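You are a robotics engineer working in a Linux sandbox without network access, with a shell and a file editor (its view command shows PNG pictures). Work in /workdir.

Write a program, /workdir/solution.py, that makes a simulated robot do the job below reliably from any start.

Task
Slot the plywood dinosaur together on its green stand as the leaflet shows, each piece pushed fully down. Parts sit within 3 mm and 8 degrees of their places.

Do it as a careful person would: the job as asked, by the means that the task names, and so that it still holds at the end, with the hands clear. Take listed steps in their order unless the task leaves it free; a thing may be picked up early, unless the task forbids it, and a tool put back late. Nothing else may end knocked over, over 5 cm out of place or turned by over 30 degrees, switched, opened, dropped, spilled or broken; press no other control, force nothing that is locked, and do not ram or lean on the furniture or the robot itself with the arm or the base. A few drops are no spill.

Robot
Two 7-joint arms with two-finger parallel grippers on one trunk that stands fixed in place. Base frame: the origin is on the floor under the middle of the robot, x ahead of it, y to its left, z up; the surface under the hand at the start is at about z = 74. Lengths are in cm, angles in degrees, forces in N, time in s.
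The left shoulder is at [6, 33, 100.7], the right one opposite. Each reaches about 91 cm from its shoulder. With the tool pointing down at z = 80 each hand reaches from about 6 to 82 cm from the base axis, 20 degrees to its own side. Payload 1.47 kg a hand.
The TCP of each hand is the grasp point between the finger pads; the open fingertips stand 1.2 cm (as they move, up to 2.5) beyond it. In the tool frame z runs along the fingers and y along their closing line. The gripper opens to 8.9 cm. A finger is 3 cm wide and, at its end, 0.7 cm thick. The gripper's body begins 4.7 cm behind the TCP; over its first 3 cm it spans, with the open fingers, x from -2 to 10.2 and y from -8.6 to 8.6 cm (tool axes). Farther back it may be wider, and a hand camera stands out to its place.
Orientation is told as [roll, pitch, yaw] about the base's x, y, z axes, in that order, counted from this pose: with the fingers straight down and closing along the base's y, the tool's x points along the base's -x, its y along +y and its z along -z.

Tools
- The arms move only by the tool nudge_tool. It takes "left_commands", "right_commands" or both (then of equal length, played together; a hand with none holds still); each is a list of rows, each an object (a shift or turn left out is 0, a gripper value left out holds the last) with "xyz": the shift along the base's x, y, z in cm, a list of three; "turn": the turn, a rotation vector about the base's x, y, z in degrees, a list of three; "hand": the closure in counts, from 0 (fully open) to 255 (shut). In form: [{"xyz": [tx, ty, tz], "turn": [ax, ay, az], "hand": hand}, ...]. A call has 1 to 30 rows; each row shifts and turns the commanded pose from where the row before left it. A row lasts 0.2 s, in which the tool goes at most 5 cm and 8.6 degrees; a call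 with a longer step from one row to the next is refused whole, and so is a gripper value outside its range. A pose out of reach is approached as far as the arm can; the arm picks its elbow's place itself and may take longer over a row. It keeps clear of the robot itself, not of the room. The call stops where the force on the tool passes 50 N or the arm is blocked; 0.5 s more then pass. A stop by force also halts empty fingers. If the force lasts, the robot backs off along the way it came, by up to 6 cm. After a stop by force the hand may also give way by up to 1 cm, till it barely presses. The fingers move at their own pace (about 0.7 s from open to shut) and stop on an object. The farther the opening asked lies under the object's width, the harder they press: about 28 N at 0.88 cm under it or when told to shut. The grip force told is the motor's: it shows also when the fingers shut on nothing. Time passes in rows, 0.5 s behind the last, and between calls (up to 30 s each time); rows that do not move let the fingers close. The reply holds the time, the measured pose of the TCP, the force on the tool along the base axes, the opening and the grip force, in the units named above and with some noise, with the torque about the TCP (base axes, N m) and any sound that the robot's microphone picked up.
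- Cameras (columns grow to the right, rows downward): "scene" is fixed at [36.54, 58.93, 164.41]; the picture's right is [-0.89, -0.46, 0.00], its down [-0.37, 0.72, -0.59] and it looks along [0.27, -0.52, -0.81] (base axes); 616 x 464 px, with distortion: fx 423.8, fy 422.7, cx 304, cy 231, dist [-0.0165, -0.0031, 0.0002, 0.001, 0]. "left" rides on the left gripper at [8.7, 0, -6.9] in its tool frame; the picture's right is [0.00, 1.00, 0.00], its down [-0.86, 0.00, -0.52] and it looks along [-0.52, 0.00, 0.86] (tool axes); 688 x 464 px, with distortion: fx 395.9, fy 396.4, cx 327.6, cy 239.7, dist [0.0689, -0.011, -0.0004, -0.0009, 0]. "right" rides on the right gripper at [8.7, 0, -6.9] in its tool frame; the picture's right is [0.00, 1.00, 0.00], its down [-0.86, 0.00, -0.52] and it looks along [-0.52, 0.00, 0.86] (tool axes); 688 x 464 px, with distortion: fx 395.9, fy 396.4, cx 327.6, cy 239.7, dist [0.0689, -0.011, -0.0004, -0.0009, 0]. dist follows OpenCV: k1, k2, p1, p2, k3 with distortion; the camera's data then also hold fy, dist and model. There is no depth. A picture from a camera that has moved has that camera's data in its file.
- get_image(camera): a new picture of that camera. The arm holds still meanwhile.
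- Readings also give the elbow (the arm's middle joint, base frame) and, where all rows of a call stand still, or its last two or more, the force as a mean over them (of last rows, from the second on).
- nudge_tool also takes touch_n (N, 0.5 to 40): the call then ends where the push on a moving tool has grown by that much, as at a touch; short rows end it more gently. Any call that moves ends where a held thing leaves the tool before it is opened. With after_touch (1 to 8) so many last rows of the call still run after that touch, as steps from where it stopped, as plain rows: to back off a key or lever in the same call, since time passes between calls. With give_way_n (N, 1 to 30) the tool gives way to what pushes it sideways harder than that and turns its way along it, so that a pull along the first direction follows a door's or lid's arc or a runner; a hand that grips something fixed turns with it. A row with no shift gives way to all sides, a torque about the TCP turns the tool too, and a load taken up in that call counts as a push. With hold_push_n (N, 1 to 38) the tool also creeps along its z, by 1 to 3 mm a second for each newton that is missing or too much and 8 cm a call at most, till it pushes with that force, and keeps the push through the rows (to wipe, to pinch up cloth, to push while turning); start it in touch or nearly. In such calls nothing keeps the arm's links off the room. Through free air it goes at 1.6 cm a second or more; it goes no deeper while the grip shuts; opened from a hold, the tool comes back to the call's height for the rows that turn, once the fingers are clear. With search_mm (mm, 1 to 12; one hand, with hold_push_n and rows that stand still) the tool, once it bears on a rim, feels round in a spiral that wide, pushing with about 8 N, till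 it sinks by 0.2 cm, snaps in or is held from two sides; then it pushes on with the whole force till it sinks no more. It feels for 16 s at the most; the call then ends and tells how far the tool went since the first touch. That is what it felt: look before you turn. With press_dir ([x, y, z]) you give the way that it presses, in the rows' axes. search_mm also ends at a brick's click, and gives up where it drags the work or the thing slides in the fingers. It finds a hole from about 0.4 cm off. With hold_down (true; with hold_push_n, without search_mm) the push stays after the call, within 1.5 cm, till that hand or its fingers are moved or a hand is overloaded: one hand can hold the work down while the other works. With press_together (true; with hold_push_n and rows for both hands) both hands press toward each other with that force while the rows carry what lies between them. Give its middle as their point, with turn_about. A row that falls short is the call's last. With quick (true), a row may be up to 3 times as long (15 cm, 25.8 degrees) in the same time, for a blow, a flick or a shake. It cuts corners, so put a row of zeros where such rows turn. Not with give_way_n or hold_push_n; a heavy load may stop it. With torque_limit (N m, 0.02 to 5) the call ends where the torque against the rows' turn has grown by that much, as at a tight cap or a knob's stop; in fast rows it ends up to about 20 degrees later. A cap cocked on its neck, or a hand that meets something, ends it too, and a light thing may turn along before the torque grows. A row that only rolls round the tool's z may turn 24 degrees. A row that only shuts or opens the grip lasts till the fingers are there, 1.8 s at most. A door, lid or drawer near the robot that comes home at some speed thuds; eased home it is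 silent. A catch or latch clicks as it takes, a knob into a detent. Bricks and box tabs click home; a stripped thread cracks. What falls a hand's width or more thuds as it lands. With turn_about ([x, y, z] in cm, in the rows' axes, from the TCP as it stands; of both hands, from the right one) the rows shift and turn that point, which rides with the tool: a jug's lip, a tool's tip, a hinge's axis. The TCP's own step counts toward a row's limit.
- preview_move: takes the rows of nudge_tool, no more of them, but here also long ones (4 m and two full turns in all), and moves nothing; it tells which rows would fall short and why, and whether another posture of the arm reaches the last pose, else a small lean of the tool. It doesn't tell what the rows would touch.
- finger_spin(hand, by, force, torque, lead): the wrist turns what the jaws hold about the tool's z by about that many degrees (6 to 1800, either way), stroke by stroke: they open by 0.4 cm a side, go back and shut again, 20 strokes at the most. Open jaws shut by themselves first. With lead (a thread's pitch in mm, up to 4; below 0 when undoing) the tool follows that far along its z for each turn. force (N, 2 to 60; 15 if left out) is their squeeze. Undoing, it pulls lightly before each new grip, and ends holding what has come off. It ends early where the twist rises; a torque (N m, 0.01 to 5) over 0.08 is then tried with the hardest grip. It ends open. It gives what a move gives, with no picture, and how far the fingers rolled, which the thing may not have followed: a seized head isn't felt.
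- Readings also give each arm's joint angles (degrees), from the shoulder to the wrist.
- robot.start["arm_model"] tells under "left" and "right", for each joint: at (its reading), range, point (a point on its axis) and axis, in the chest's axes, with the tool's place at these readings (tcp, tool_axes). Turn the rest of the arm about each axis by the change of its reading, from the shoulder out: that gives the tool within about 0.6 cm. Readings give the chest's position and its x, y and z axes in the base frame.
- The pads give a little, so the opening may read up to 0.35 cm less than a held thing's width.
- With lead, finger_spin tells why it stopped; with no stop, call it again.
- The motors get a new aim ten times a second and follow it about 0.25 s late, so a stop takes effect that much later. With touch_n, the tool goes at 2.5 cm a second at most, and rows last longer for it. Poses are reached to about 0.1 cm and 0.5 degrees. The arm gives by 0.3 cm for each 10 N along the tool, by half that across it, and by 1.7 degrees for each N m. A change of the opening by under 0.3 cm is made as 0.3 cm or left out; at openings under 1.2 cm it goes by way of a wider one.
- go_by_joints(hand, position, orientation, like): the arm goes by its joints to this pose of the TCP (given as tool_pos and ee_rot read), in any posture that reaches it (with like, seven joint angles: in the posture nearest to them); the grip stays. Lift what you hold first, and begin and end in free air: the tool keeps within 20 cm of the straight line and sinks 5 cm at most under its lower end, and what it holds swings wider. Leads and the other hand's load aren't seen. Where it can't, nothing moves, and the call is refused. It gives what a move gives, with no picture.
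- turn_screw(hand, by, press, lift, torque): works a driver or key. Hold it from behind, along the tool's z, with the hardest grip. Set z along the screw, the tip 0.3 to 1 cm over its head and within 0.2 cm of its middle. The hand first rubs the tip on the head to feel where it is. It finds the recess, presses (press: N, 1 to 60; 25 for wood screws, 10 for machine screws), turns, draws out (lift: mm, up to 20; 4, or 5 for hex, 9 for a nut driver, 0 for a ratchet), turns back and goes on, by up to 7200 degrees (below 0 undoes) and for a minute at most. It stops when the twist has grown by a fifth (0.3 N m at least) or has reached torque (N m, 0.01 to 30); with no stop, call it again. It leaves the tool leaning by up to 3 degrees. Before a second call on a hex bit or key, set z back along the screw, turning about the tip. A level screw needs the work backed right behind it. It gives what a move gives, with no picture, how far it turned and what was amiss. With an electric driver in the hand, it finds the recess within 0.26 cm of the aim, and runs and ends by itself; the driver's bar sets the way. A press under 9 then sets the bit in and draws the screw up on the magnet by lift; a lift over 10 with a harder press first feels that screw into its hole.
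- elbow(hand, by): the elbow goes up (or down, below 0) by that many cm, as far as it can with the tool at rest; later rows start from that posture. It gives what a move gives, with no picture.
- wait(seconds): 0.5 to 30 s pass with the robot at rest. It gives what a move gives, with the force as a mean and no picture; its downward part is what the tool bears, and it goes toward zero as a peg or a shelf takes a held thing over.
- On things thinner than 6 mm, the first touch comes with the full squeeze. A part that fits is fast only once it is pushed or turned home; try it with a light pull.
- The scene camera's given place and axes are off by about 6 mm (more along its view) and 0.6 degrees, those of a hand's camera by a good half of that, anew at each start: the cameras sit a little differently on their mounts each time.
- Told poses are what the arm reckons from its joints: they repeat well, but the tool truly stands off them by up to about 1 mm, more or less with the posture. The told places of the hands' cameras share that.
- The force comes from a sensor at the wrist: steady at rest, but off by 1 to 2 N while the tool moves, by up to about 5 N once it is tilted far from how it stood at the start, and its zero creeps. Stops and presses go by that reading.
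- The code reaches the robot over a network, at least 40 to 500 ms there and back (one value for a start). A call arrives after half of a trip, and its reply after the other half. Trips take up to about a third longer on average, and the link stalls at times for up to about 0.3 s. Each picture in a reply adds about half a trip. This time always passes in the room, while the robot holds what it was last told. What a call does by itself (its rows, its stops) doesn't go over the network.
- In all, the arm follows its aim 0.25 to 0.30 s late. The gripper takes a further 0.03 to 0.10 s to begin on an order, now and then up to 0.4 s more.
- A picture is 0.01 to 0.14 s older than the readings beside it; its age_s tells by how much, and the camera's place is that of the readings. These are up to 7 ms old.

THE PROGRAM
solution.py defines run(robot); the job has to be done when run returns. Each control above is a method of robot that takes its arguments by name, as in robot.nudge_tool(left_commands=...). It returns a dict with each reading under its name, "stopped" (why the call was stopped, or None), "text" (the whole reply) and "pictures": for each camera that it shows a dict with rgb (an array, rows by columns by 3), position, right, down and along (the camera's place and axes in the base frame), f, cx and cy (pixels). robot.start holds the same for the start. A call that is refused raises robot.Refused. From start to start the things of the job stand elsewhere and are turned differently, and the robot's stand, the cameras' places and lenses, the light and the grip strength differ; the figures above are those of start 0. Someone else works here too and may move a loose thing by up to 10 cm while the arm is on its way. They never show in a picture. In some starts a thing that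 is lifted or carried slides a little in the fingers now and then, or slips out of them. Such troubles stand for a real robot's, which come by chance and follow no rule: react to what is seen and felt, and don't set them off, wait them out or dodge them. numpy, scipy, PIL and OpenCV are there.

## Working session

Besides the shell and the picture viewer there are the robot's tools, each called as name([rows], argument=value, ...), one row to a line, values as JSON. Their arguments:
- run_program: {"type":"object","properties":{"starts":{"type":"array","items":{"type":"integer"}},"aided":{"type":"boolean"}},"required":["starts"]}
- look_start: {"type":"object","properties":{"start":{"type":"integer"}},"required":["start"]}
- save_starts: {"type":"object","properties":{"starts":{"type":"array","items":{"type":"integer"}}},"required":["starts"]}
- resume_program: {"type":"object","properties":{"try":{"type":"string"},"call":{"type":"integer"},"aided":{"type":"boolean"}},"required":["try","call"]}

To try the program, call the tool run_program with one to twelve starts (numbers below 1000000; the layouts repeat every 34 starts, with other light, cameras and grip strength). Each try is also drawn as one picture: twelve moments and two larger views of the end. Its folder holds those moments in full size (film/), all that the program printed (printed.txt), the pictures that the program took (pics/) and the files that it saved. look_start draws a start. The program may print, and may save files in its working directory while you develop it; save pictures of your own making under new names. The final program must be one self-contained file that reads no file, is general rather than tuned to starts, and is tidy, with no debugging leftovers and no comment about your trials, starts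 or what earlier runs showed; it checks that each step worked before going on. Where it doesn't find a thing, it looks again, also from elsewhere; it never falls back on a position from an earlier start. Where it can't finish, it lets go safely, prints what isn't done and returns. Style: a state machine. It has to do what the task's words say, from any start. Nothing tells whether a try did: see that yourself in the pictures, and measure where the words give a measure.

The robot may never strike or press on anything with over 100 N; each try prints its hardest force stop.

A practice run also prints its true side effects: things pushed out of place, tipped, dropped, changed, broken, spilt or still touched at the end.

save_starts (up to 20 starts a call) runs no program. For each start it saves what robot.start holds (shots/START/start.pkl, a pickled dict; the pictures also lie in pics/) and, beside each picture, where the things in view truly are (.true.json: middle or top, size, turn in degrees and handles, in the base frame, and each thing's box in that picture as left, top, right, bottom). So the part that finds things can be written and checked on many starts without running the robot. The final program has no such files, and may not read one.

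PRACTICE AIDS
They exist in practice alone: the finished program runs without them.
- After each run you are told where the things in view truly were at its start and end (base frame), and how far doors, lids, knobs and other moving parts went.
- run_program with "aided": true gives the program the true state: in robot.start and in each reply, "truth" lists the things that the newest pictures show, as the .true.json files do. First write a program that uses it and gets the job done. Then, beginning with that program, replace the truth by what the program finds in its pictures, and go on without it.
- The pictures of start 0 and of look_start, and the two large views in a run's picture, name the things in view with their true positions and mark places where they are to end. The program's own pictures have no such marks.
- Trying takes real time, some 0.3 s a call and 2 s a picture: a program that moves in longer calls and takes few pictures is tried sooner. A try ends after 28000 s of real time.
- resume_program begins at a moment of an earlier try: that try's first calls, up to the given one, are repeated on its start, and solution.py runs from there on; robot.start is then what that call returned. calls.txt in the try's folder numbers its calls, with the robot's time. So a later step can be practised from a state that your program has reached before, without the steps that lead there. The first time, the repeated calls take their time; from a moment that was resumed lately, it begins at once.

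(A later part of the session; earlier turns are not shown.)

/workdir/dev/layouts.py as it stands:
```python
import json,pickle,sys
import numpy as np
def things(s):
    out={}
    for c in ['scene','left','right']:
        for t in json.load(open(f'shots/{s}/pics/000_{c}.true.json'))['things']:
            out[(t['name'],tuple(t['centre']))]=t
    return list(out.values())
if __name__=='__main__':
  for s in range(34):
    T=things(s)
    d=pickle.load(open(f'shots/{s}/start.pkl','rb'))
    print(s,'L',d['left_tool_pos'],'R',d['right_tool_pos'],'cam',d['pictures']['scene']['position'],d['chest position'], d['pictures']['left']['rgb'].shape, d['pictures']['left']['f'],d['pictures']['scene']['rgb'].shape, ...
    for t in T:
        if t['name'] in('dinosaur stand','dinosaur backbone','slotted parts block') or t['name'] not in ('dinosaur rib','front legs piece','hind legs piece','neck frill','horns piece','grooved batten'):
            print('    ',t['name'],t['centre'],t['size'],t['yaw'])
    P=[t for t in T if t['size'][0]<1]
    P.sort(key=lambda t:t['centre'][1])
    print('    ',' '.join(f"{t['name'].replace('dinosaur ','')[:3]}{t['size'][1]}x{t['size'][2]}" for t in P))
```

View /workdir/view/scenes0.png

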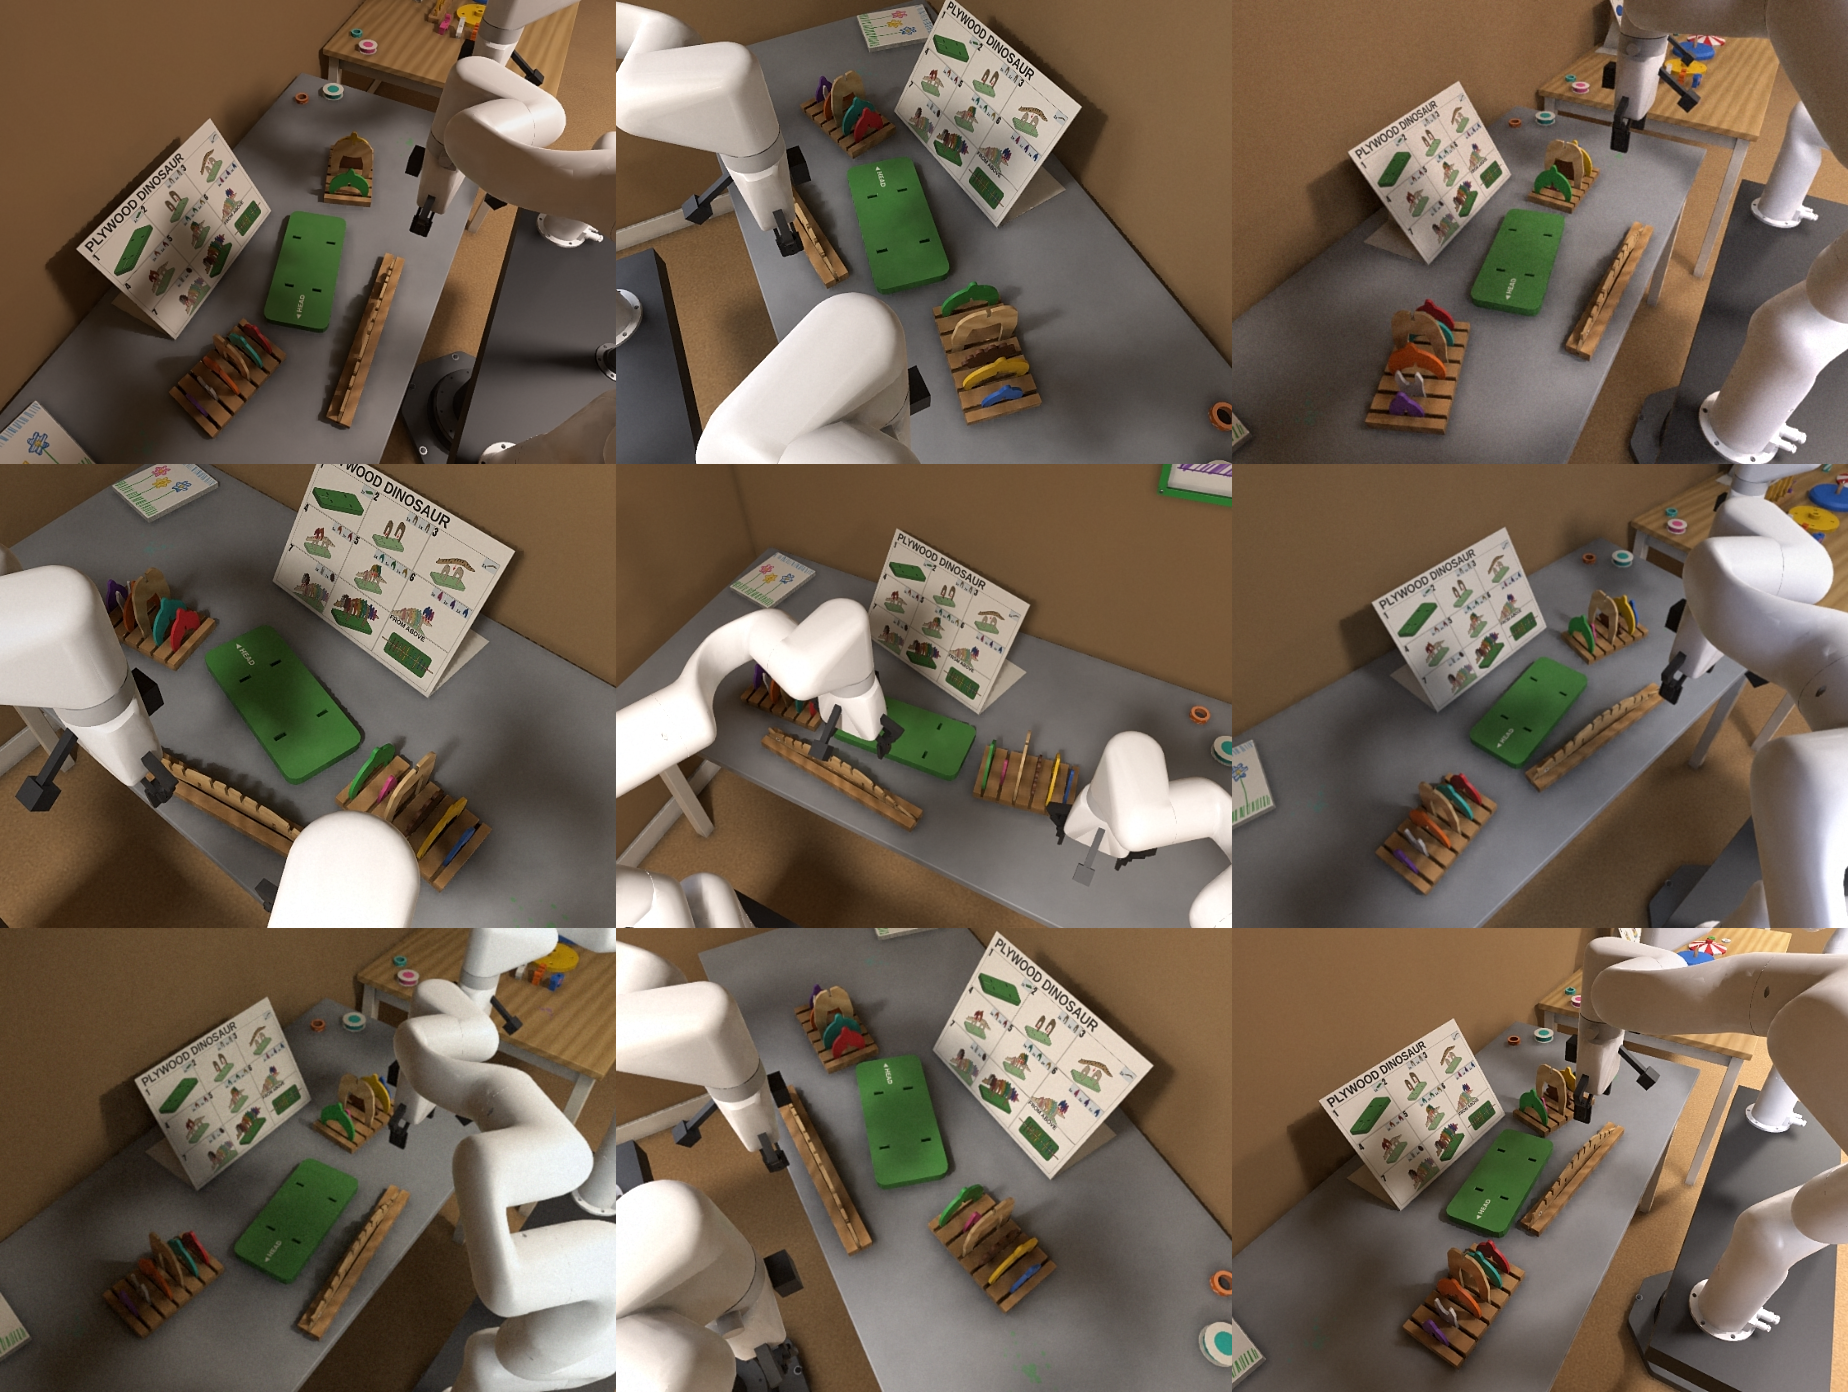

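View /workdir/view/scenes2.png

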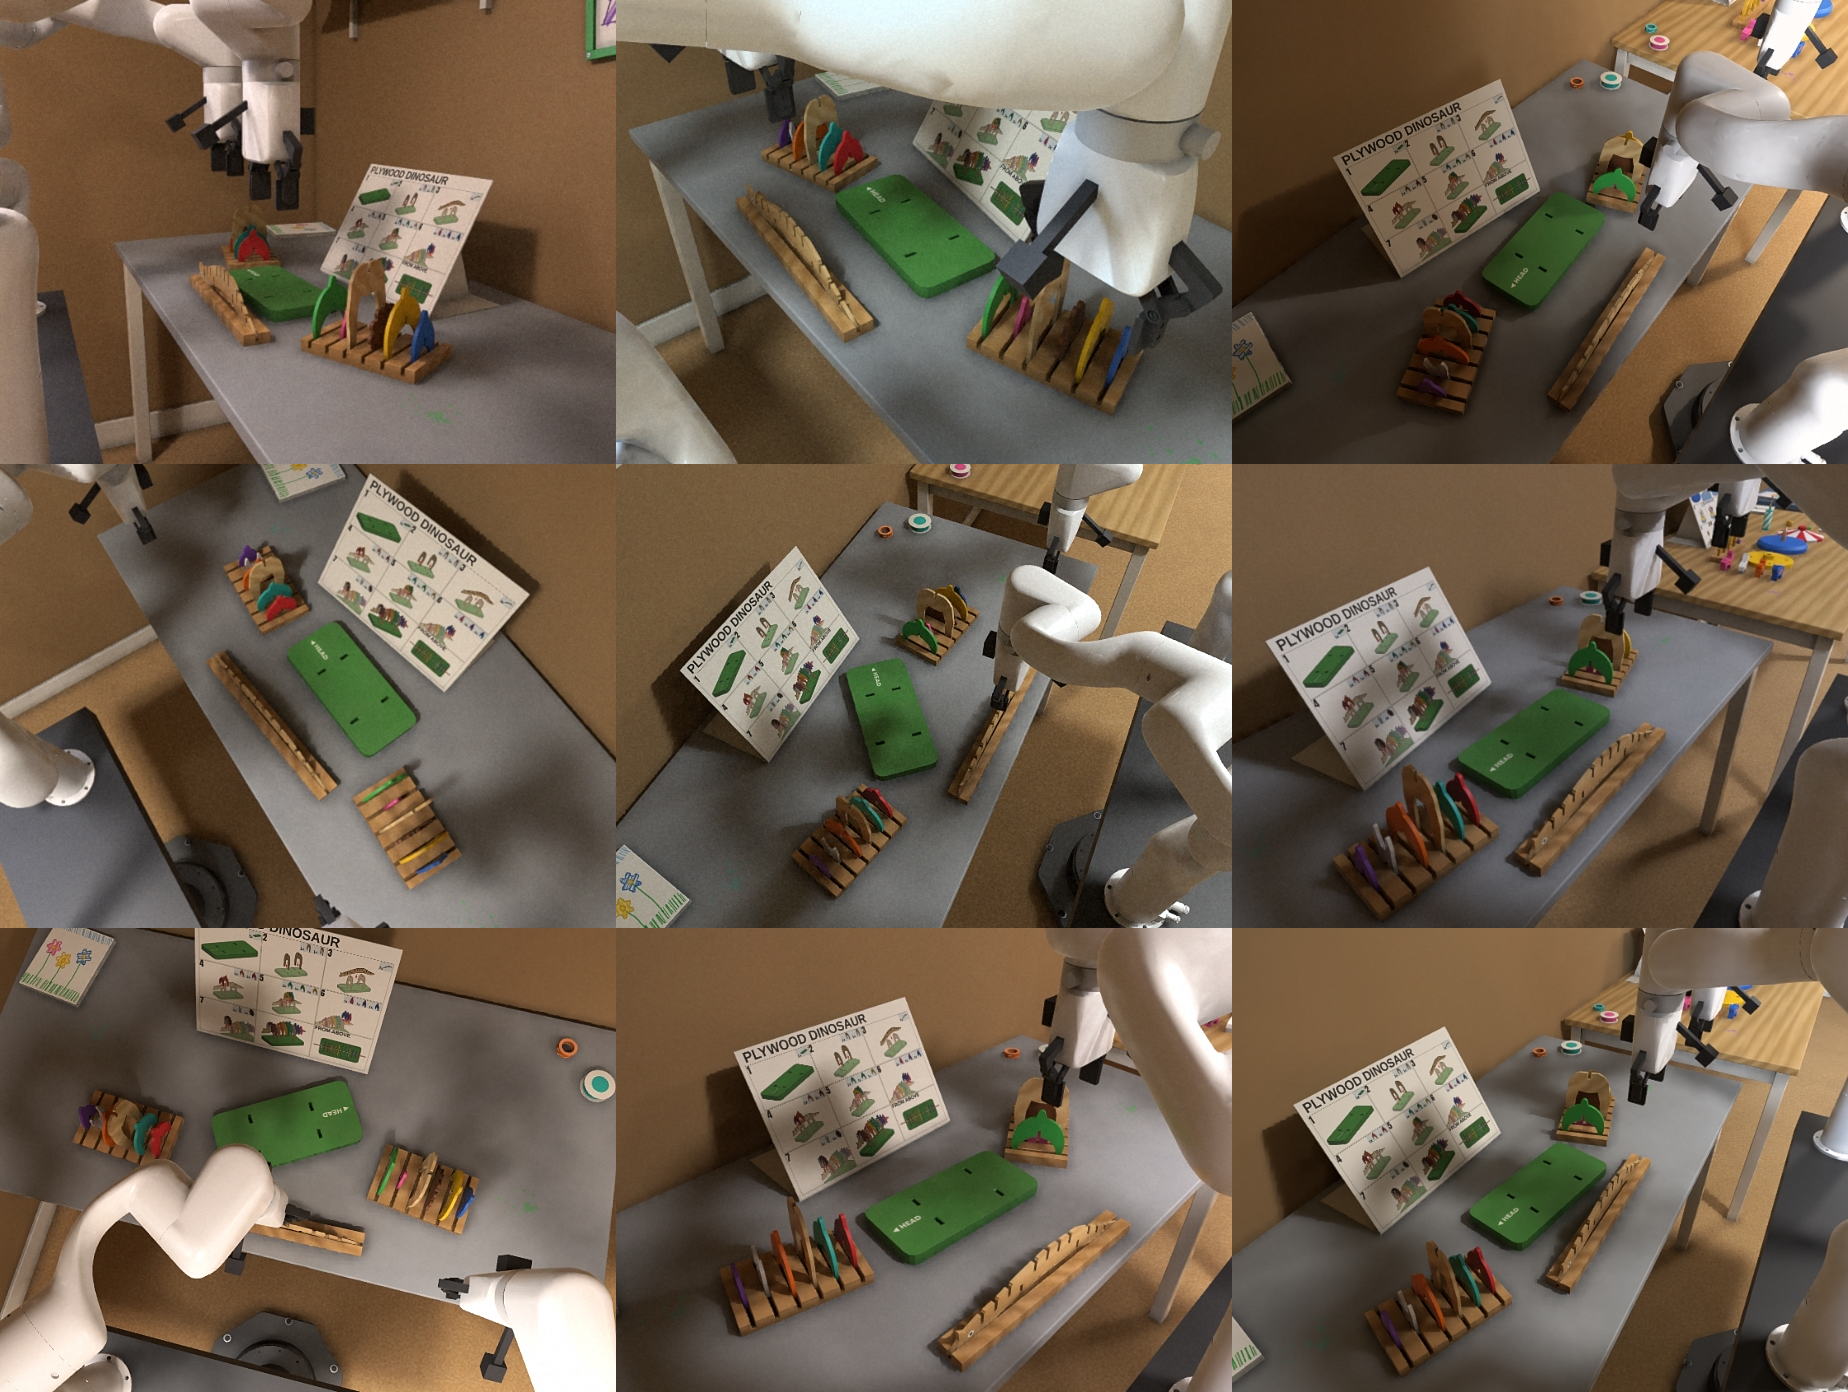

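```bash
cd /workdir && cat > dev/l2.py <<'E'
from layouts import *
for s in range(34):
    T=things(s)
    g=lambda n,w=None:next(((t['centre'][:2],t['yaw']) for t in T if t['name'].startswith(n) and (w is None or t['size'][1]==w)),None)
    print(s,'stand',g('dinosaur stand'),'bb',g('dinosaur back'),'front',g('front'),'hind',g('hind'),'purple',g('dinosaur rib',5.6))
E
PYTHONPATH=dev python3 dev/l2.py
```

```text
0 stand ([60.6, 9.5], -74.0) bb ([40.7, 18.1], -85.0) front ([63.0, 38.9], -103.0) hind ([63.4, -22.6], -70.0) purple ([65.4, 49.1], -103.0)
1 stand ([64.2, 30.4], -100.0) bb ([45.6, 43.0], -83.0) front ([66.5, 61.9], -74.0) hind ([67.1, -1.6], -100.0) purple ([63.6, 72.0], -74.0)
2 stand ([57.1, 14.5], -75.0) bb ([35.2, 11.8], -90.0) front ([59.1, 47.5], -67.0) hind ([60.8, -15.9], -89.0) purple ([55.0, 57.2], -67.0)
3 stand ([72.8, 30.7], -107.0) bb ([52.0, 21.7], -80.0) front ([70.6, 60.4], -82.0) hind ([69.7, 1.2], -94.0) purple ([69.1, 70.8], -82.0)
4 stand ([65.2, 31.4], -87.0) bb ([47.9, 38.9], -95.0) front ([62.6, 60.2], -89.0) hind ([65.5, 2.3], -79.0) purple ([62.3, 70.7], -89.0)
5 stand ([68.1, 19.5], -77.0) bb ([51.5, 12.6], -94.0) front ([58.4, 52.7], -78.0) hind ([74.0, -12.5], -100.0) purple ([56.2, 62.9], -78.0)
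6 stand ([57.4, 16.3], -83.0) bb ([40.9, 16.7], -84.0) front ([68.9, 45.1], -95.0) hind ([65.3, -17.2], -95.0) purple ([69.9, 55.6], -95.0)
7 stand ([70.1, 24.6], -105.0) bb ([50.2, 22.2], -89.0) front ([67.2, 52.8], -89.0) hind ([72.6, -7.7], -78.0) purple ([66.9, 63.3], -89.0)
8 stand ([60.7, 24.4], -85.0) bb ([45.4, 14.0], -96.0) front ([50.2, 53.4], -94.0) hind ([62.9, -5.2], -107.0) purple ([50.8, 63.9], -94.0)
9 stand ([67.2, 19.9], -84.0) bb ([51.9, 29.2], -90.0) front ([69.0, 53.0], -98.0) hind ([72.7, -11.7], -85.0) purple ([70.4, 63.4], -98.0)
10 stand ([66.7, 19.1], -86.0) bb ([48.4, 14.6], -104.0) front ([65.5, 53.3], -64.0) hind ([73.7, -10.9], -100.0) purple ([60.8, 62.7], -64.0)
11 stand ([60.0, 15.5], -99.0) bb ([43.1, 14.6], -96.0) front ([58.6, 45.0], -94.0) hind ([60.7, -17.1], -101.0) purple ([59.4, 55.4], -94.0)
12 stand ([72.2, 14.5], -98.0) bb ([51.8, 17.0], -98.0) front ([70.1, 46.2], -82.0) hind ([67.5, -16.5], -104.0) purple ([68.7, 56.6], -82.0)
13 stand ([55.2, 31.4], -94.0) bb ([39.4, 25.1], -95.0) front ([56.2, 62.8], -88.0) hind ([61.6, 0.1], -80.0) purple ([55.8, 73.3], -88.0)
14 stand ([68.5, 15.6], -89.0) bb ([50.4, 14.1], -73.0) front ([70.8, 47.7], -88.0) hind ([74.6, -17.7], -81.0) purple ([70.4, 58.2], -88.0)
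15 stand ([68.9, 20.4], -77.0) bb ([50.8, 26.2], -81.0) front ([70.3, 51.5], -75.0) hind ([71.4, -12.8], -61.0) purple ([67.5, 61.6], -75.0)
16 stand ([57.2, 30.8], -85.0) bb ([42.5, 40.6], -86.0) front ([68.3, 60.1], -74.0) hind ([68.3, 0.9], -98.0) purple ([65.4, 70.2], -74.0)
17 stand ([59.6, 30.0], -99.0) bb ([38.0, 30.1], -98.0) front ([55.1, 62.6], -117.0) hind ([63.5, 1.8], -96.0) purple ([59.8, 72.0], -117.0)
18 stand ([58.3, 21.8], -88.0) bb ([45.7, 18.3], -92.0) front ([63.4, 52.0], -102.0) hind ([60.8, -13.4], -63.0) purple None
19 stand ([65.0, 10.8], -96.0) bb ([45.6, 17.1], -94.0) front ([66.1, 41.1], -76.0) hind ([63.6, -21.9], -72.0) purple ([63.7, 51.3], -76.0)
20 stand ([63.3, 24.6], -85.0) bb ([40.5, 31.1], -85.0) front ([62.6, 56.2], -64.0) hind ([62.3, -4.7], -68.0) purple ([58.0, 65.6], -64.0)
21 stand ([70.6, 16.2], -87.0) bb ([50.3, 19.4], -84.0) front ([67.9, 47.9], -94.0) hind ([62.6, -14.5], -92.0) purple ([68.6, 58.4], -94.0)
22 stand ([70.1, 15.6], 132.0) bb ([46.1, 7.6], -92.0) front ([63.1, 44.9], -104.0) hind ([71.9, -13.8], -99.0) purple ([65.7, 55.1], -104.0)
23 stand ([57.5, 20.9], -91.0) bb ([40.1, 25.4], -89.0) front ([54.8, 52.3], -96.0) hind ([62.6, -9.6], -76.0) purple ([55.9, 62.7], -96.0)
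24 stand ([67.6, 9.4], 120.0) bb ([45.9, 8.5], -89.0) front ([58.7, 42.4], -94.0) hind ([61.7, -21.1], -98.0) purple ([59.5, 52.8], -94.0)
25 stand ([57.9, 26.4], -95.0) bb ([34.9, 29.9], -92.0) front ([62.6, 56.2], -104.0) hind ([60.5, -3.2], -57.0) purple ([65.1, 66.4], -104.0)
26 stand ([62.0, 20.5], -99.0) bb ([47.0, 19.9], -90.0) front ([61.5, 53.6], -110.0) hind ([65.8, -9.8], -72.0) purple ([65.1, 63.5], -110.0)
27 stand ([71.6, 23.9], -100.0) bb ([52.2, 33.6], -91.0) front ([69.1, 54.9], -102.0) hind ([68.8, -7.0], -58.0) purple ([71.2, 65.2], -102.0)
28 stand ([55.8, 26.0], -81.0) bb ([37.3, 36.2], -89.0) front ([53.2, 56.3], -119.0) hind ([54.2, -4.0], -84.0) purple ([58.2, 65.5], -119.0)
29 stand ([65.8, 30.1], -98.0) bb ([44.8, 26.8], -93.0) front ([64.8, 63.6], -99.0) hind ([65.6, 0.8], -78.0) purple ([66.5, 73.9], -99.0)
30 stand ([64.3, 20.5], -85.0) bb ([42.9, 17.9], -90.0) front ([56.2, 53.2], -71.0) hind ([56.6, -11.3], -97.0) purple ([52.7, 63.1], -71.0)
31 stand ([72.4, 31.5], -87.0) bb ([51.1, 22.9], -88.0) front ([66.0, 61.3], -85.0) hind ([68.8, -1.3], -82.0) purple ([65.1, 71.8], -85.0)
32 stand ([70.7, 19.6], -104.0) bb ([47.7, 17.1], -100.0) front ([69.7, 50.6], -111.0) hind ([72.5, -11.8], -76.0) purple ([73.4, 60.5], -111.0)
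33 stand ([66.1, 10.1], -87.0) bb ([47.0, 5.9], -84.0) front ([68.9, 40.3], -84.0) hind ([68.4, -19.4], -90.0) purple ([67.8, 50.8], -84.0)
```

```bash
cd /workdir && cat > dev/base.py <<'E'
import numpy as np, cv2, json, pickle, time
from scipy.spatial.transform import Rotation as Rot
R0=np.diag([-1.,1.,-1.])
def rpy(r,p,y): return Rot.from_euler('xyz',[r,p,y],degrees=True).as_matrix()@R0
class H:
    def __init__(s,robot):
        s.r=robot; s.last=robot.start; s.n=0
        s.cmd={h:s.pose(h) for h in('left','right')}
    def pose(s,h):
        return np.array(s.last[h+'_tool_pos'],float), rpy(*s.last[h+'_ee_rot'])
    def rows(s,h,p,R=None,step=4.5,hand=None,astep=8):
        p0,Ra=s.pose(h)
        if R is None: R=Ra
        d=np.array(p,float)-p0
        rv=Rot.from_matrix(R@Ra.T).as_rotvec(degrees=True)
        n=max(1,int(np.ceil(max(np.linalg.norm(d)/step,np.linalg.norm(rv)/astep))))
        rows=[{'xyz':(d/n).tolist(),'turn':(rv/n).tolist()} for _ in range(n)]
        if hand is not None: rows[0]['hand']=hand
        return rows
    def go(s,h,p,R=None,step=4.5,hand=None,astep=8,**k):
        rows=s.rows(h,p,R,step,hand,astep)
        while rows:
            s.last=s.r.nudge_tool(**{h+'_commands':rows[:30]},**k); rows=rows[30:]
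            if s.last['stopped']: print('stopped',s.last['stopped']); break
        return s.last
    def nudge(s,h,rows,**k):
        s.last=s.r.nudge_tool(**{h+'_commands':rows},**k); return s.last
    def pic(s,c,name=None):
        s.last=r=s.r.get_image(camera=c)
        s.n+=1
        if name:
            pickle.dump(r,open(f'{name}.pkl','wb'))
        return r
    def truth(s,name,w=None,rep=None):
        for t in (rep or s.last).get('truth',[]):
            if t['name'].startswith(name) and (w is None or abs(t['size'][1]-w)<.05): return t
E
cat > dev/ex1.py <<'E'
def run(robot):
    h=H(robot)
    print(dir(robot))
    print(robot.start['truth'])
    t=time.time()
    r=h.go('left',[60,10,104],rpy(0,-30,0)); print(r['text'],r.keys(),time.time()-t)
    r=h.pic('left','leaf0'); print(r['text'],r.keys(),r['truth'],time.time()-t)
    L=h.truth('dinosaur leaflet'); print(L)
    c=np.array(L['centre']); a=np.radians(L['yaw']+90)
    fw=np.array([np.cos(a),np.sin(a),0]); sd=np.array([-fw[1],fw[0],0])
    R=rpy(0,-35,L['yaw']+90)
    along=R@np.array([-.52,0,.86]); up=R@np.array([-.86,0,-.52])
    k=0
    for v in (6,-4):
      for u in (13,0,-13):
        cam=c+sd*u+up*v-along*22
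        h.go('left',cam-R@np.array([8.7,0,-6.9]),R)
        k+=1;h.pic('left',f'leaf{k}')
E
cat dev/base.py dev/ex1.py > solution.py
```

```text
(no output)
```

run_program(starts=[0], aided=true)

```text
start 0: the program crashed; ended at 2 s after 2 calls; force stops 0; side effects: none; picture: runs/004_start0/film.png
truly, at the start (base frame, cm): dinosaur stand middle [60.6, 9.5, 75.3], turned -74.0 degrees; dinosaur backbone middle [40.7, 18.1, 78.8], turned -85.0 degrees; front legs piece middle [63.0, 38.9, 82.1], turned -103.0 degrees; hind legs piece middle [63.4, -22.6, 82.2], turned -70.0 degrees; dinosaur rib middle [61.4, 32.1, 79.6], turned -103.0 degrees; dinosaur rib middle [63.8, 42.3, 80.3], turned -103.0 degrees; dinosaur rib middle [65.8, -29.2, 80.7], turned -70.0 degrees; dinosaur rib middle [61.0, -16.0, 80.5], turned -70.0 degrees; dinosaur rib middle [62.2, 35.5, 80.0], turned -103.0 degrees; dinosaur rib middle [67.0, -32.5, 79.1], turned -70.0 degrees; dinosaur rib middle [65.4, 49.1, 78.6], turned -103.0 degrees; dinosaur rib middle [62.2, -19.3, 78.1], turned -70.0 degrees; neck frill middle [64.6, -25.9, 79.0], turned -70.0 degrees; horns piece middle [64.5, 45.7, 78.8], turned -103.0 degrees; grooved batten middle [40.7, 18.0, 75.1], turned -85.0 degrees; slotted parts block middle [64.0, -24.3, 75.1], turned -70.0 degrees
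truly, at the end (base frame, cm): dinosaur stand middle [60.6, 9.5, 75.3], turned -74.0 degrees; dinosaur backbone middle [40.7, 18.1, 78.8], turned -85.0 degrees; front legs piece middle [63.0, 38.9, 82.1], turned -103.0 degrees; hind legs piece middle [63.4, -22.6, 82.2], turned -70.0 degrees; dinosaur rib middle [61.4, 32.1, 79.6], turned -103.0 degrees; dinosaur rib middle [63.8, 42.3, 80.3], turned -103.0 degrees; dinosaur rib middle [65.8, -29.2, 80.7], turned -70.0 degrees; dinosaur rib middle [61.0, -16.0, 80.5], turned -70.0 degrees; dinosaur rib middle [62.2, 35.5, 80.0], turned -103.0 degrees; dinosaur rib middle [67.0, -32.5, 79.1], turned -70.0 degrees; dinosaur rib middle [65.4, 49.1, 78.6], turned -103.0 degrees; dinosaur rib middle [62.2, -19.3, 78.1], turned -70.0 degrees; neck frill middle [64.6, -25.9, 79.0], turned -70.0 degrees; horns piece middle [64.5, 45.7, 78.8], turned -103.0 degrees; dinosaur leaflet middle [87.8, 18.5, 87.3], turned -91.0 degrees; grooved batten middle [40.7, 18.0, 75.1], turned -85.0 degrees
r rib', 'centre': [61.4, 32.1, 79.6], 'size': [0.6, 8.0, 9.6], 'yaw': -103.0, 'tilt': 0, 'foot_top_z': [74.8, 84.4]}, {'name': 'dinosaur rib', 'centre': [63.8, 42.3, 80.3], 'size': [0.6, 10.0, 10.9], 'yaw': -103.0, 'tilt': 0, 'foot_top_z': [74.8, 85.7]}, {'name': 'dinosaur rib', 'centre': [65.8, -29.2, 80.7], 'size': [0.6, 11.4, 11.8], 'yaw': -70.0, 'tilt': 0, 'foot_top_z': [74.8, 86.6]}, {'name': 'dinosaur rib', 'centre': [61.0, -16.0, 80.5], 'size': [0.6, 10.8, 11.3], 'yaw': -70.0, 'tilt': 0, 'foot_top_z': [74.8, 86.1]}, {'name': 'dinosaur rib', 'centre': [62.2, 35.5, 80.0], 'size': [0.6, 9.4, 10.4], 'yaw': -103.0, 'tilt': 0, 'foot_top_z': [74.8, 85.2]}, {'name': 'dinosaur rib', 'centre': [67.0, -32.5, 79.1], 'size': [0.6, 7.0, 8.7],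 'yaw': -70.0, 'tilt': 0, 'foot_top_z': [74.8, 83.5]}, {'name': 'dinosaur rib', 'centre': [65.4, 49.1, 78.6], 'size': [0.6, 5.6, 7.7], 'yaw': -103.0, 'tilt': 0, 'foot_top_z': [74.8, 82.5]}, {'name': 'dinosaur rib', 'centre': [62.2, -19.3, 78.1], 'size': [0.6, 4.4, 6.6], 'yaw': -70.0, 'tilt': 0, 'foot_top_z': [74.8, 81.4]}, {'name': 'neck frill', 'centre': [64.6, -25.9, 79.0], 'size': [0.6, 9.8, 8.5], 'yaw': -70.0, 'tilt': 0, 'foot_top_z': [74.8, 83.3]}, {'name': 'horns piece', 'centre': [64.5, 45.7, 78.8], 'size': [0.6, 4.6, 8.1], 'yaw': -103.0, 'tilt': 1, 'foot_top_z': [74.7, 82.9]}, {'name': 'dinosaur leaflet', 'centre': [87.8, 18.5, 87.3], 'size': [42.0, 19.3, 26.5], 'yaw': -91.0, 'tilt': 0, 'foot_top_z': [74.0, 100.5]}, {'name': 'grooved batten', 'centre': [40.7, 18.0, 75.1], 'size': [42.0, 5.0, 2.2], 'yaw': -85.0, 'tilt': 0, 'foot_top_z': [74.0, 76.2]}] 1.3617761135101318
{'name': 'dinosaur leaflet', 'centre': [87.8, 18.5, 87.3], 'size': [42.0, 19.3, 26.5], 'yaw': -91.0, 'tilt': 0, 'foot_top_z': [74.0, 100.5]}
Traceback (most recent call last):
  File "solution.py", line 53, in run
    h.go('left',cam-R@np.array([8.7,0,-6.9]),R)
    ~~~~^^^^^^^^^^^^^^^^^^^^^^^^^^^^^^^^^^^^^^^
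  File "solution.py", line 21, in go
    rows=s.rows(h,p,R,step,hand,astep)
  File "solution.py", line 12, in rows
    p0,Ra=s.pose(h)
          ~~~~~~^^^
  File "solution.py", line 10, in pose
    return np.array(s.last[h+'_tool_pos'],float), rpy(*s.last[h+'_ee_rot'])
                    ~~~~~~^^^^^^^^^^^^^^^
KeyError: 'left_tool_pos'
```

```bash
cd /workdir && cut -c1-400 runs/004_start0/printed.txt | head -40; ls runs/004_start0 runs/004_start0/pics; cat runs/004_start0/calls.txt | cut -c1-300
sed -i 's/s.last=r=s.r.get_image(camera=c)/s.lp=r=s.r.get_image(camera=c)/; s/(rep or s.last)/(rep or s.lp)/; s/s.r=robot; s.last=robot.start/s.r=robot; s.lp=s.last=robot.start/' dev/base.py
sed -i "/print(robot.start/d; /print(dir/d; s/; print(r\['text'\].*//" dev/ex1.py; cat dev/base.py dev/ex1.py > solution.py
```

```text
['Refused', '__class__', '__copy__', '__deepcopy__', '__delattr__', '__dict__', '__dir__', '__doc__', '__eq__', '__firstlineno__', '__format__', '__ge__', '__getattr__', '__getattribute__', '__getstate__', '__gt__', '__hash__', '__init__', '__init_subclass__', '__le__', '__lt__', '__module__', '__ne__', '__new__', '__reduce__', '__reduce_ex__', '__repr__', '__setattr__', '__sizeof__', '__static_at
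[{'name': 'dinosaur stand', 'centre': [60.6, 9.5, 75.3], 'size': [32.0, 15.0, 2.6], 'yaw': -74.0, 'tilt': 0, 'foot_top_z': [74.0, 76.6]}, {'name': 'dinosaur backbone', 'centre': [40.7, 18.1, 78.8], 'size': [41.5, 0.6, 8.1], 'yaw': -85.0, 'tilt': 0, 'foot_top_z': [74.8, 82.8]}, {'name': 'front legs piece', 'centre': [63.0, 38.9, 82.1], 'size': [0.6, 9.4, 14.7], 'yaw': -103.0, 'tilt': 0, 'foot_top_z
time_s: 1.7
left_tool_pos: [60.0, 10.02, 103.97]
left_ee_rot: [0.2, -29.8, -0.1]
left_wrist_force: [-0.4, -0.3, 0.0]
left_wrist_torque: [0.02, -0.08, 0.01]
left_grip_width: 8.88
left_finger_force: 0.0
left_joint angles: [25.8, 2.6, 0.7, 112.1, -20.4, 40.1, -140.8]
left_elbow: [11.91, 30.11, 129.7]
right_tool_pos: [39.16, -24.67, 109.16]
right_ee_rot: [0.0, 0.0, 0.0]
right_wrist_force: [-0.3, 0.0, -0.2]
right_wrist_torque: [0.0, -0.05, 0.0]
right_grip_width: 8.88
right_finger_force: 0.0
right_joint angles: [75.9, -40.3, -41.6, 120.0, -25.5, 92.1, -139.2]
right_elbow: [5.5, -49.31, 125.6]
left joints allow a turn about the tool's z of: [30.0, -310.0]
chest position: [-0.02, 0.02, 100.7]
chest axes: [[1.0, 0.0, 0.0], [0.0, 1.0, 0.0], [0.0, 0.0, 1.0]] dict_keys(['stopped', 'text', 'time_s', 'left_tool_pos', 'left_ee_rot', 'left_wrist_force', 'left_wrist_torque', 'left_grip_width', 'left_finger_force', 'left_joint angles', 'left_elbow', 'right_tool_pos', 'right_ee_rot', 'right_wrist_force', 'right_wrist_torque', 'right_grip_width', 'right_finger_force', 'right_joint angles', 'right_
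taken dict_keys(['stopped', 'text', 'taken', 'truth', 'pictures']) [{'name': 'dinosaur stand', 'centre': [60.6, 9.5, 75.3], 'size': [32.0, 15.0, 2.6], 'yaw': -74.0, 'tilt': 0, 'foot_top_z': [74.0, 76.6]}, {'name': 'dinosaur backbone', 'centre': [40.7, 18.1, 78.8], 'size': [41.5, 0.6, 8.1], 'yaw': -85.0, 'tilt': 0, 'foot_top_z': [74.8, 82.8]}, {'name': 'front legs piece', 'centre': [63.0, 38.9, 82.
{'name': 'dinosaur leaflet', 'centre': [87.8, 18.5, 87.3], 'size': [42.0, 19.3, 26.5], 'yaw': -91.0, 'tilt': 0, 'foot_top_z': [74.0, 100.5]}
Traceback (most recent call last):
  File "solution.py", line 53, in run
    h.go('left',cam-R@np.array([8.7,0,-6.9]),R)
    ~~~~^^^^^^^^^^^^^^^^^^^^^^^^^^^^^^^^^^^^^^^
  File "solution.py", line 21, in go
    rows=s.rows(h,p,R,step,hand,astep)
  File "solution.py", line 12, in rows
    p0,Ra=s.pose(h)
          ~~~~~~^^^
  File "solution.py", line 10, in pose
    return np.array(s.last[h+'_tool_pos'],float), rpy(*s.last[h+'_ee_rot'])
                    ~~~~~~^^^^^^^^^^^^^^^
runs/004_start0:
calls.txt
film
film.png
leaf0.pkl
pics
printed.txt
solution.py

runs/004_start0/pics:
000_left.json
000_left.png
000_right.json
000_right.png
000_scene.json
000_scene.png
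002_left.json
002_left.png
1 1.7 s nudge_tool
2 1.8 s get_image
```

run_program(starts=[0], aided=true)

```text
start 0: the program ran to its end; ended at 13 s after 14 calls; force stops 0; side effects: none; picture: runs/005_start0/film.png
truly, at the start (base frame, cm): dinosaur stand middle [60.6, 9.5, 75.3], turned -74.0 degrees; dinosaur backbone middle [40.7, 18.1, 78.8], turned -85.0 degrees; front legs piece middle [63.0, 38.9, 82.1], turned -103.0 degrees; hind legs piece middle [63.4, -22.6, 82.2], turned -70.0 degrees; dinosaur rib middle [61.4, 32.1, 79.6], turned -103.0 degrees; dinosaur rib middle [63.8, 42.3, 80.3], turned -103.0 degrees; dinosaur rib middle [65.8, -29.2, 80.7], turned -70.0 degrees; dinosaur rib middle [61.0, -16.0, 80.5], turned -70.0 degrees; dinosaur rib middle [62.2, 35.5, 80.0], turned -103.0 degrees; dinosaur rib middle [67.0, -32.5, 79.1], turned -70.0 degrees; dinosaur rib middle [65.4, 49.1, 78.6], turned -103.0 degrees; dinosaur rib middle [62.2, -19.3, 78.1], turned -70.0 degrees; neck frill middle [64.6, -25.9, 79.0], turned -70.0 degrees; horns piece middle [64.5, 45.7, 78.8], turned -103.0 degrees; grooved batten middle [40.7, 18.0, 75.1], turned -85.0 degrees; slotted parts block middle [64.0, -24.3, 75.1], turned -70.0 degrees
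truly, at the end (base frame, cm): dinosaur stand middle [60.6, 9.5, 75.3], turned -74.0 degrees; dinosaur backbone middle [40.7, 18.1, 78.8], turned -85.0 degrees; front legs piece middle [63.0, 38.9, 82.1], turned -103.0 degrees; hind legs piece middle [63.4, -22.6, 82.2], turned -70.0 degrees; dinosaur rib middle [61.4, 32.1, 79.6], turned -103.0 degrees; dinosaur rib middle [63.8, 42.3, 80.3], turned -103.0 degrees; dinosaur rib middle [65.8, -29.2, 80.7], turned -70.0 degrees; dinosaur rib middle [61.0, -16.0, 80.5], turned -70.0 degrees; dinosaur rib middle [62.2, 35.5, 80.0], turned -103.0 degrees; dinosaur rib middle [67.0, -32.5, 79.1], turned -70.0 degrees; dinosaur rib middle [65.4, 49.1, 78.6], turned -103.0 degrees; dinosaur rib middle [62.2, -19.3, 78.1], turned -70.0 degrees; neck frill middle [64.6, -25.9, 79.0], turned -70.0 degrees; horns piece middle [64.5, 45.7, 78.8], turned -103.0 degrees; dinosaur leaflet middle [87.8, 18.5, 87.3], turned -91.0 degrees; slotted parts block middle [64.0, -24.3, 75.1], turned -70.0 degrees
{'name': 'dinosaur leaflet', 'centre': [87.8, 18.5, 87.3], 'size': [42.0, 19.3, 26.5], 'yaw': -91.0, 'tilt': 0, 'foot_top_z': [74.0, 100.5]}
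```

```bash
cd /workdir && cat > dev/mont.py <<'E'
import sys,pickle,cv2,numpy as np
def load(f):
    if f.endswith('.pkl'):
        d=pickle.load(open(f,'rb')); p=list(d['pictures'].values())[0]; return p['rgb'][:,:,::-1].copy()
    return cv2.imread(f)
def mont(ims,cols,rot=False,scale=1):
    ims=[cv2.resize(i[::-1,::-1] if rot else i,None,fx=scale,fy=scale,interpolation=cv2.INTER_CUBIC if scale>1 else cv2.INTER_AREA) for i in ims]
    h=max(i.shape[0] for i in ims);w=max(i.shape[1] for i in ims)
    ims=[cv2.copyMakeBorder(i,0,h-i.shape[0],0,w-i.shape[1],0) for i in ims]
    while len(ims)%cols: ims.append(ims[0]*0)
    return np.vstack([np.hstack(ims[i:i+cols]) for i in range(0,len(ims),cols)])
if __name__=='__main__':
    out,cols,rot,scale=sys.argv[1],int(sys.argv[2]),int(sys.argv[3]),float(sys.argv[4])
    cv2.imwrite(out,mont([load(f) for f in sys.argv[5:]],cols,rot,scale))
E
python3 dev/mont.py view/a.png 3 1 1 runs/005_start0/leaf[1-6].pkl
```

```text
(no output)
```

View /workdir/view/a.png

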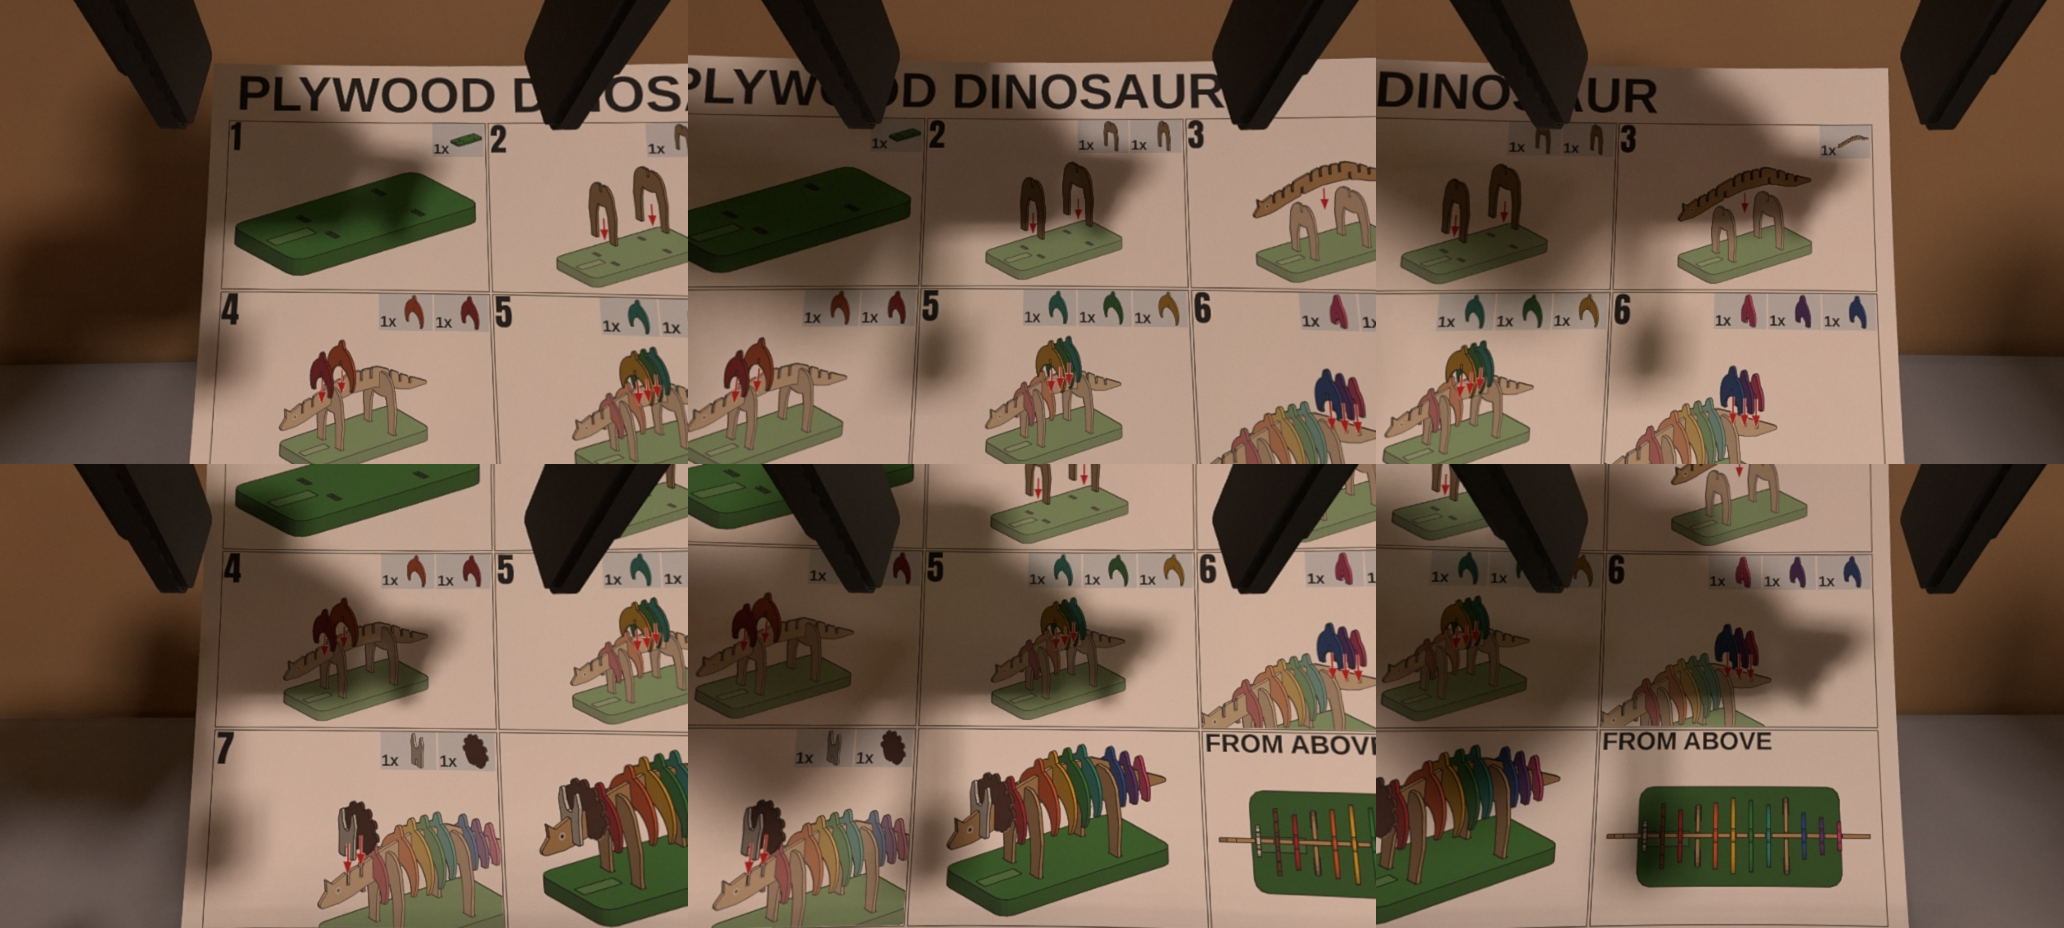

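```bash
cd /workdir && python3 dev/mont.py view/a.png 6 1 0.45 $(for s in $(seq 0 33); do echo shots/$s/pics/000_left.png; done)
cat > dev/ex2.py <<'E'
CAM=np.array([8.7,0,-6.9]); ALONG=np.array([-.518,0,.8554])
def lookat(h,hand,pt,dist,R):
    h.go(hand,np.array(pt)-R@ALONG*dist-R@CAM,R)
def run(robot):
    h=H(robot)
    T=robot.start
    # gripper map
    for c in (0,64,128,160,192,200,210,220,230,240,255,200):
        r=h.nudge('left',[{'hand':c}]); print(c,r['left_grip_width'],r['left_finger_force'],r['time_s'])
        if c in(0,128,200,255): h.pic('left',f'fing{c}')
    h.nudge('right',[{'hand':200}])
    todo=[('left','front',None,'front'),('left','dinosaur rib',8.0,'red'),('left','dinosaur rib',9.4,'teal'),('left','dinosaur rib',10.0,'orange'),('left','horns',None,'horns'),('left','dinosaur rib',5.6,'purple'),
          ('right','hind',None,'hind'),('right','dinosaur rib',10.8,'green'),('right','dinosaur rib',11.4,'yellow'),('right','dinosaur rib',7.0,'blue')]
    for hand,n,w,name in todo[:2]:
        t=h.truth(n,w,T); c=t['centre']; top=t['foot_top_z'][1]; hh=t['size'][2]
        R=rpy(0,0,t['yaw']+90)
        o='right' if hand=='left' else 'left'; sg=1 if hand=='left' else -1
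        h.go(hand,[c[0],c[1],104],R,hand=190)
        h.go(hand,[c[0],c[1],top+5],R); h.pic(hand,name+'_above')
        h.go(hand,[c[0],c[1],top+0.5],R,step=1.5)
        r=h.nudge(hand,[{'hand':255}]); print(name,r[hand+'_grip_width'],r[hand+'_finger_force'],r[hand+'_wrist_force'],r[hand+'_wrist_torque'])
        h.pic(hand,name+'_grip')
        h.go(hand,[c[0],c[1],108],R,step=3)
        r=h.go(hand,[45,12*sg,108],rpy(0,0,0));print(r[hand+'_grip_width'],r[hand+'_wrist_force'])
        h.pic(hand,name+'_held')
        lookat(h,o,[45,12*sg,107-hh/2],22,rpy(0,-59,90*sg)); print(h.last['text'])
        h.pic(o,name+'_face'); pickle.dump(h.last,open(name+'_pose.pkl','wb'))
        h.pic('scene',name+'_scene')
        h.go(hand,[c[0],c[1],108],R)
        h.go(hand,[c[0],c[1],top+3],R)
        r=h.go(hand,[c[0],c[1],top+0.5],R,step=.5,touch_n=5); print(r[hand+'_tool_pos'],top)
        h.nudge(hand,[{'hand':190}])
        h.go(hand,[c[0],c[1],104],R)
E
cat dev/base.py dev/ex2.py > solution.py
```

```text
(no output)
```

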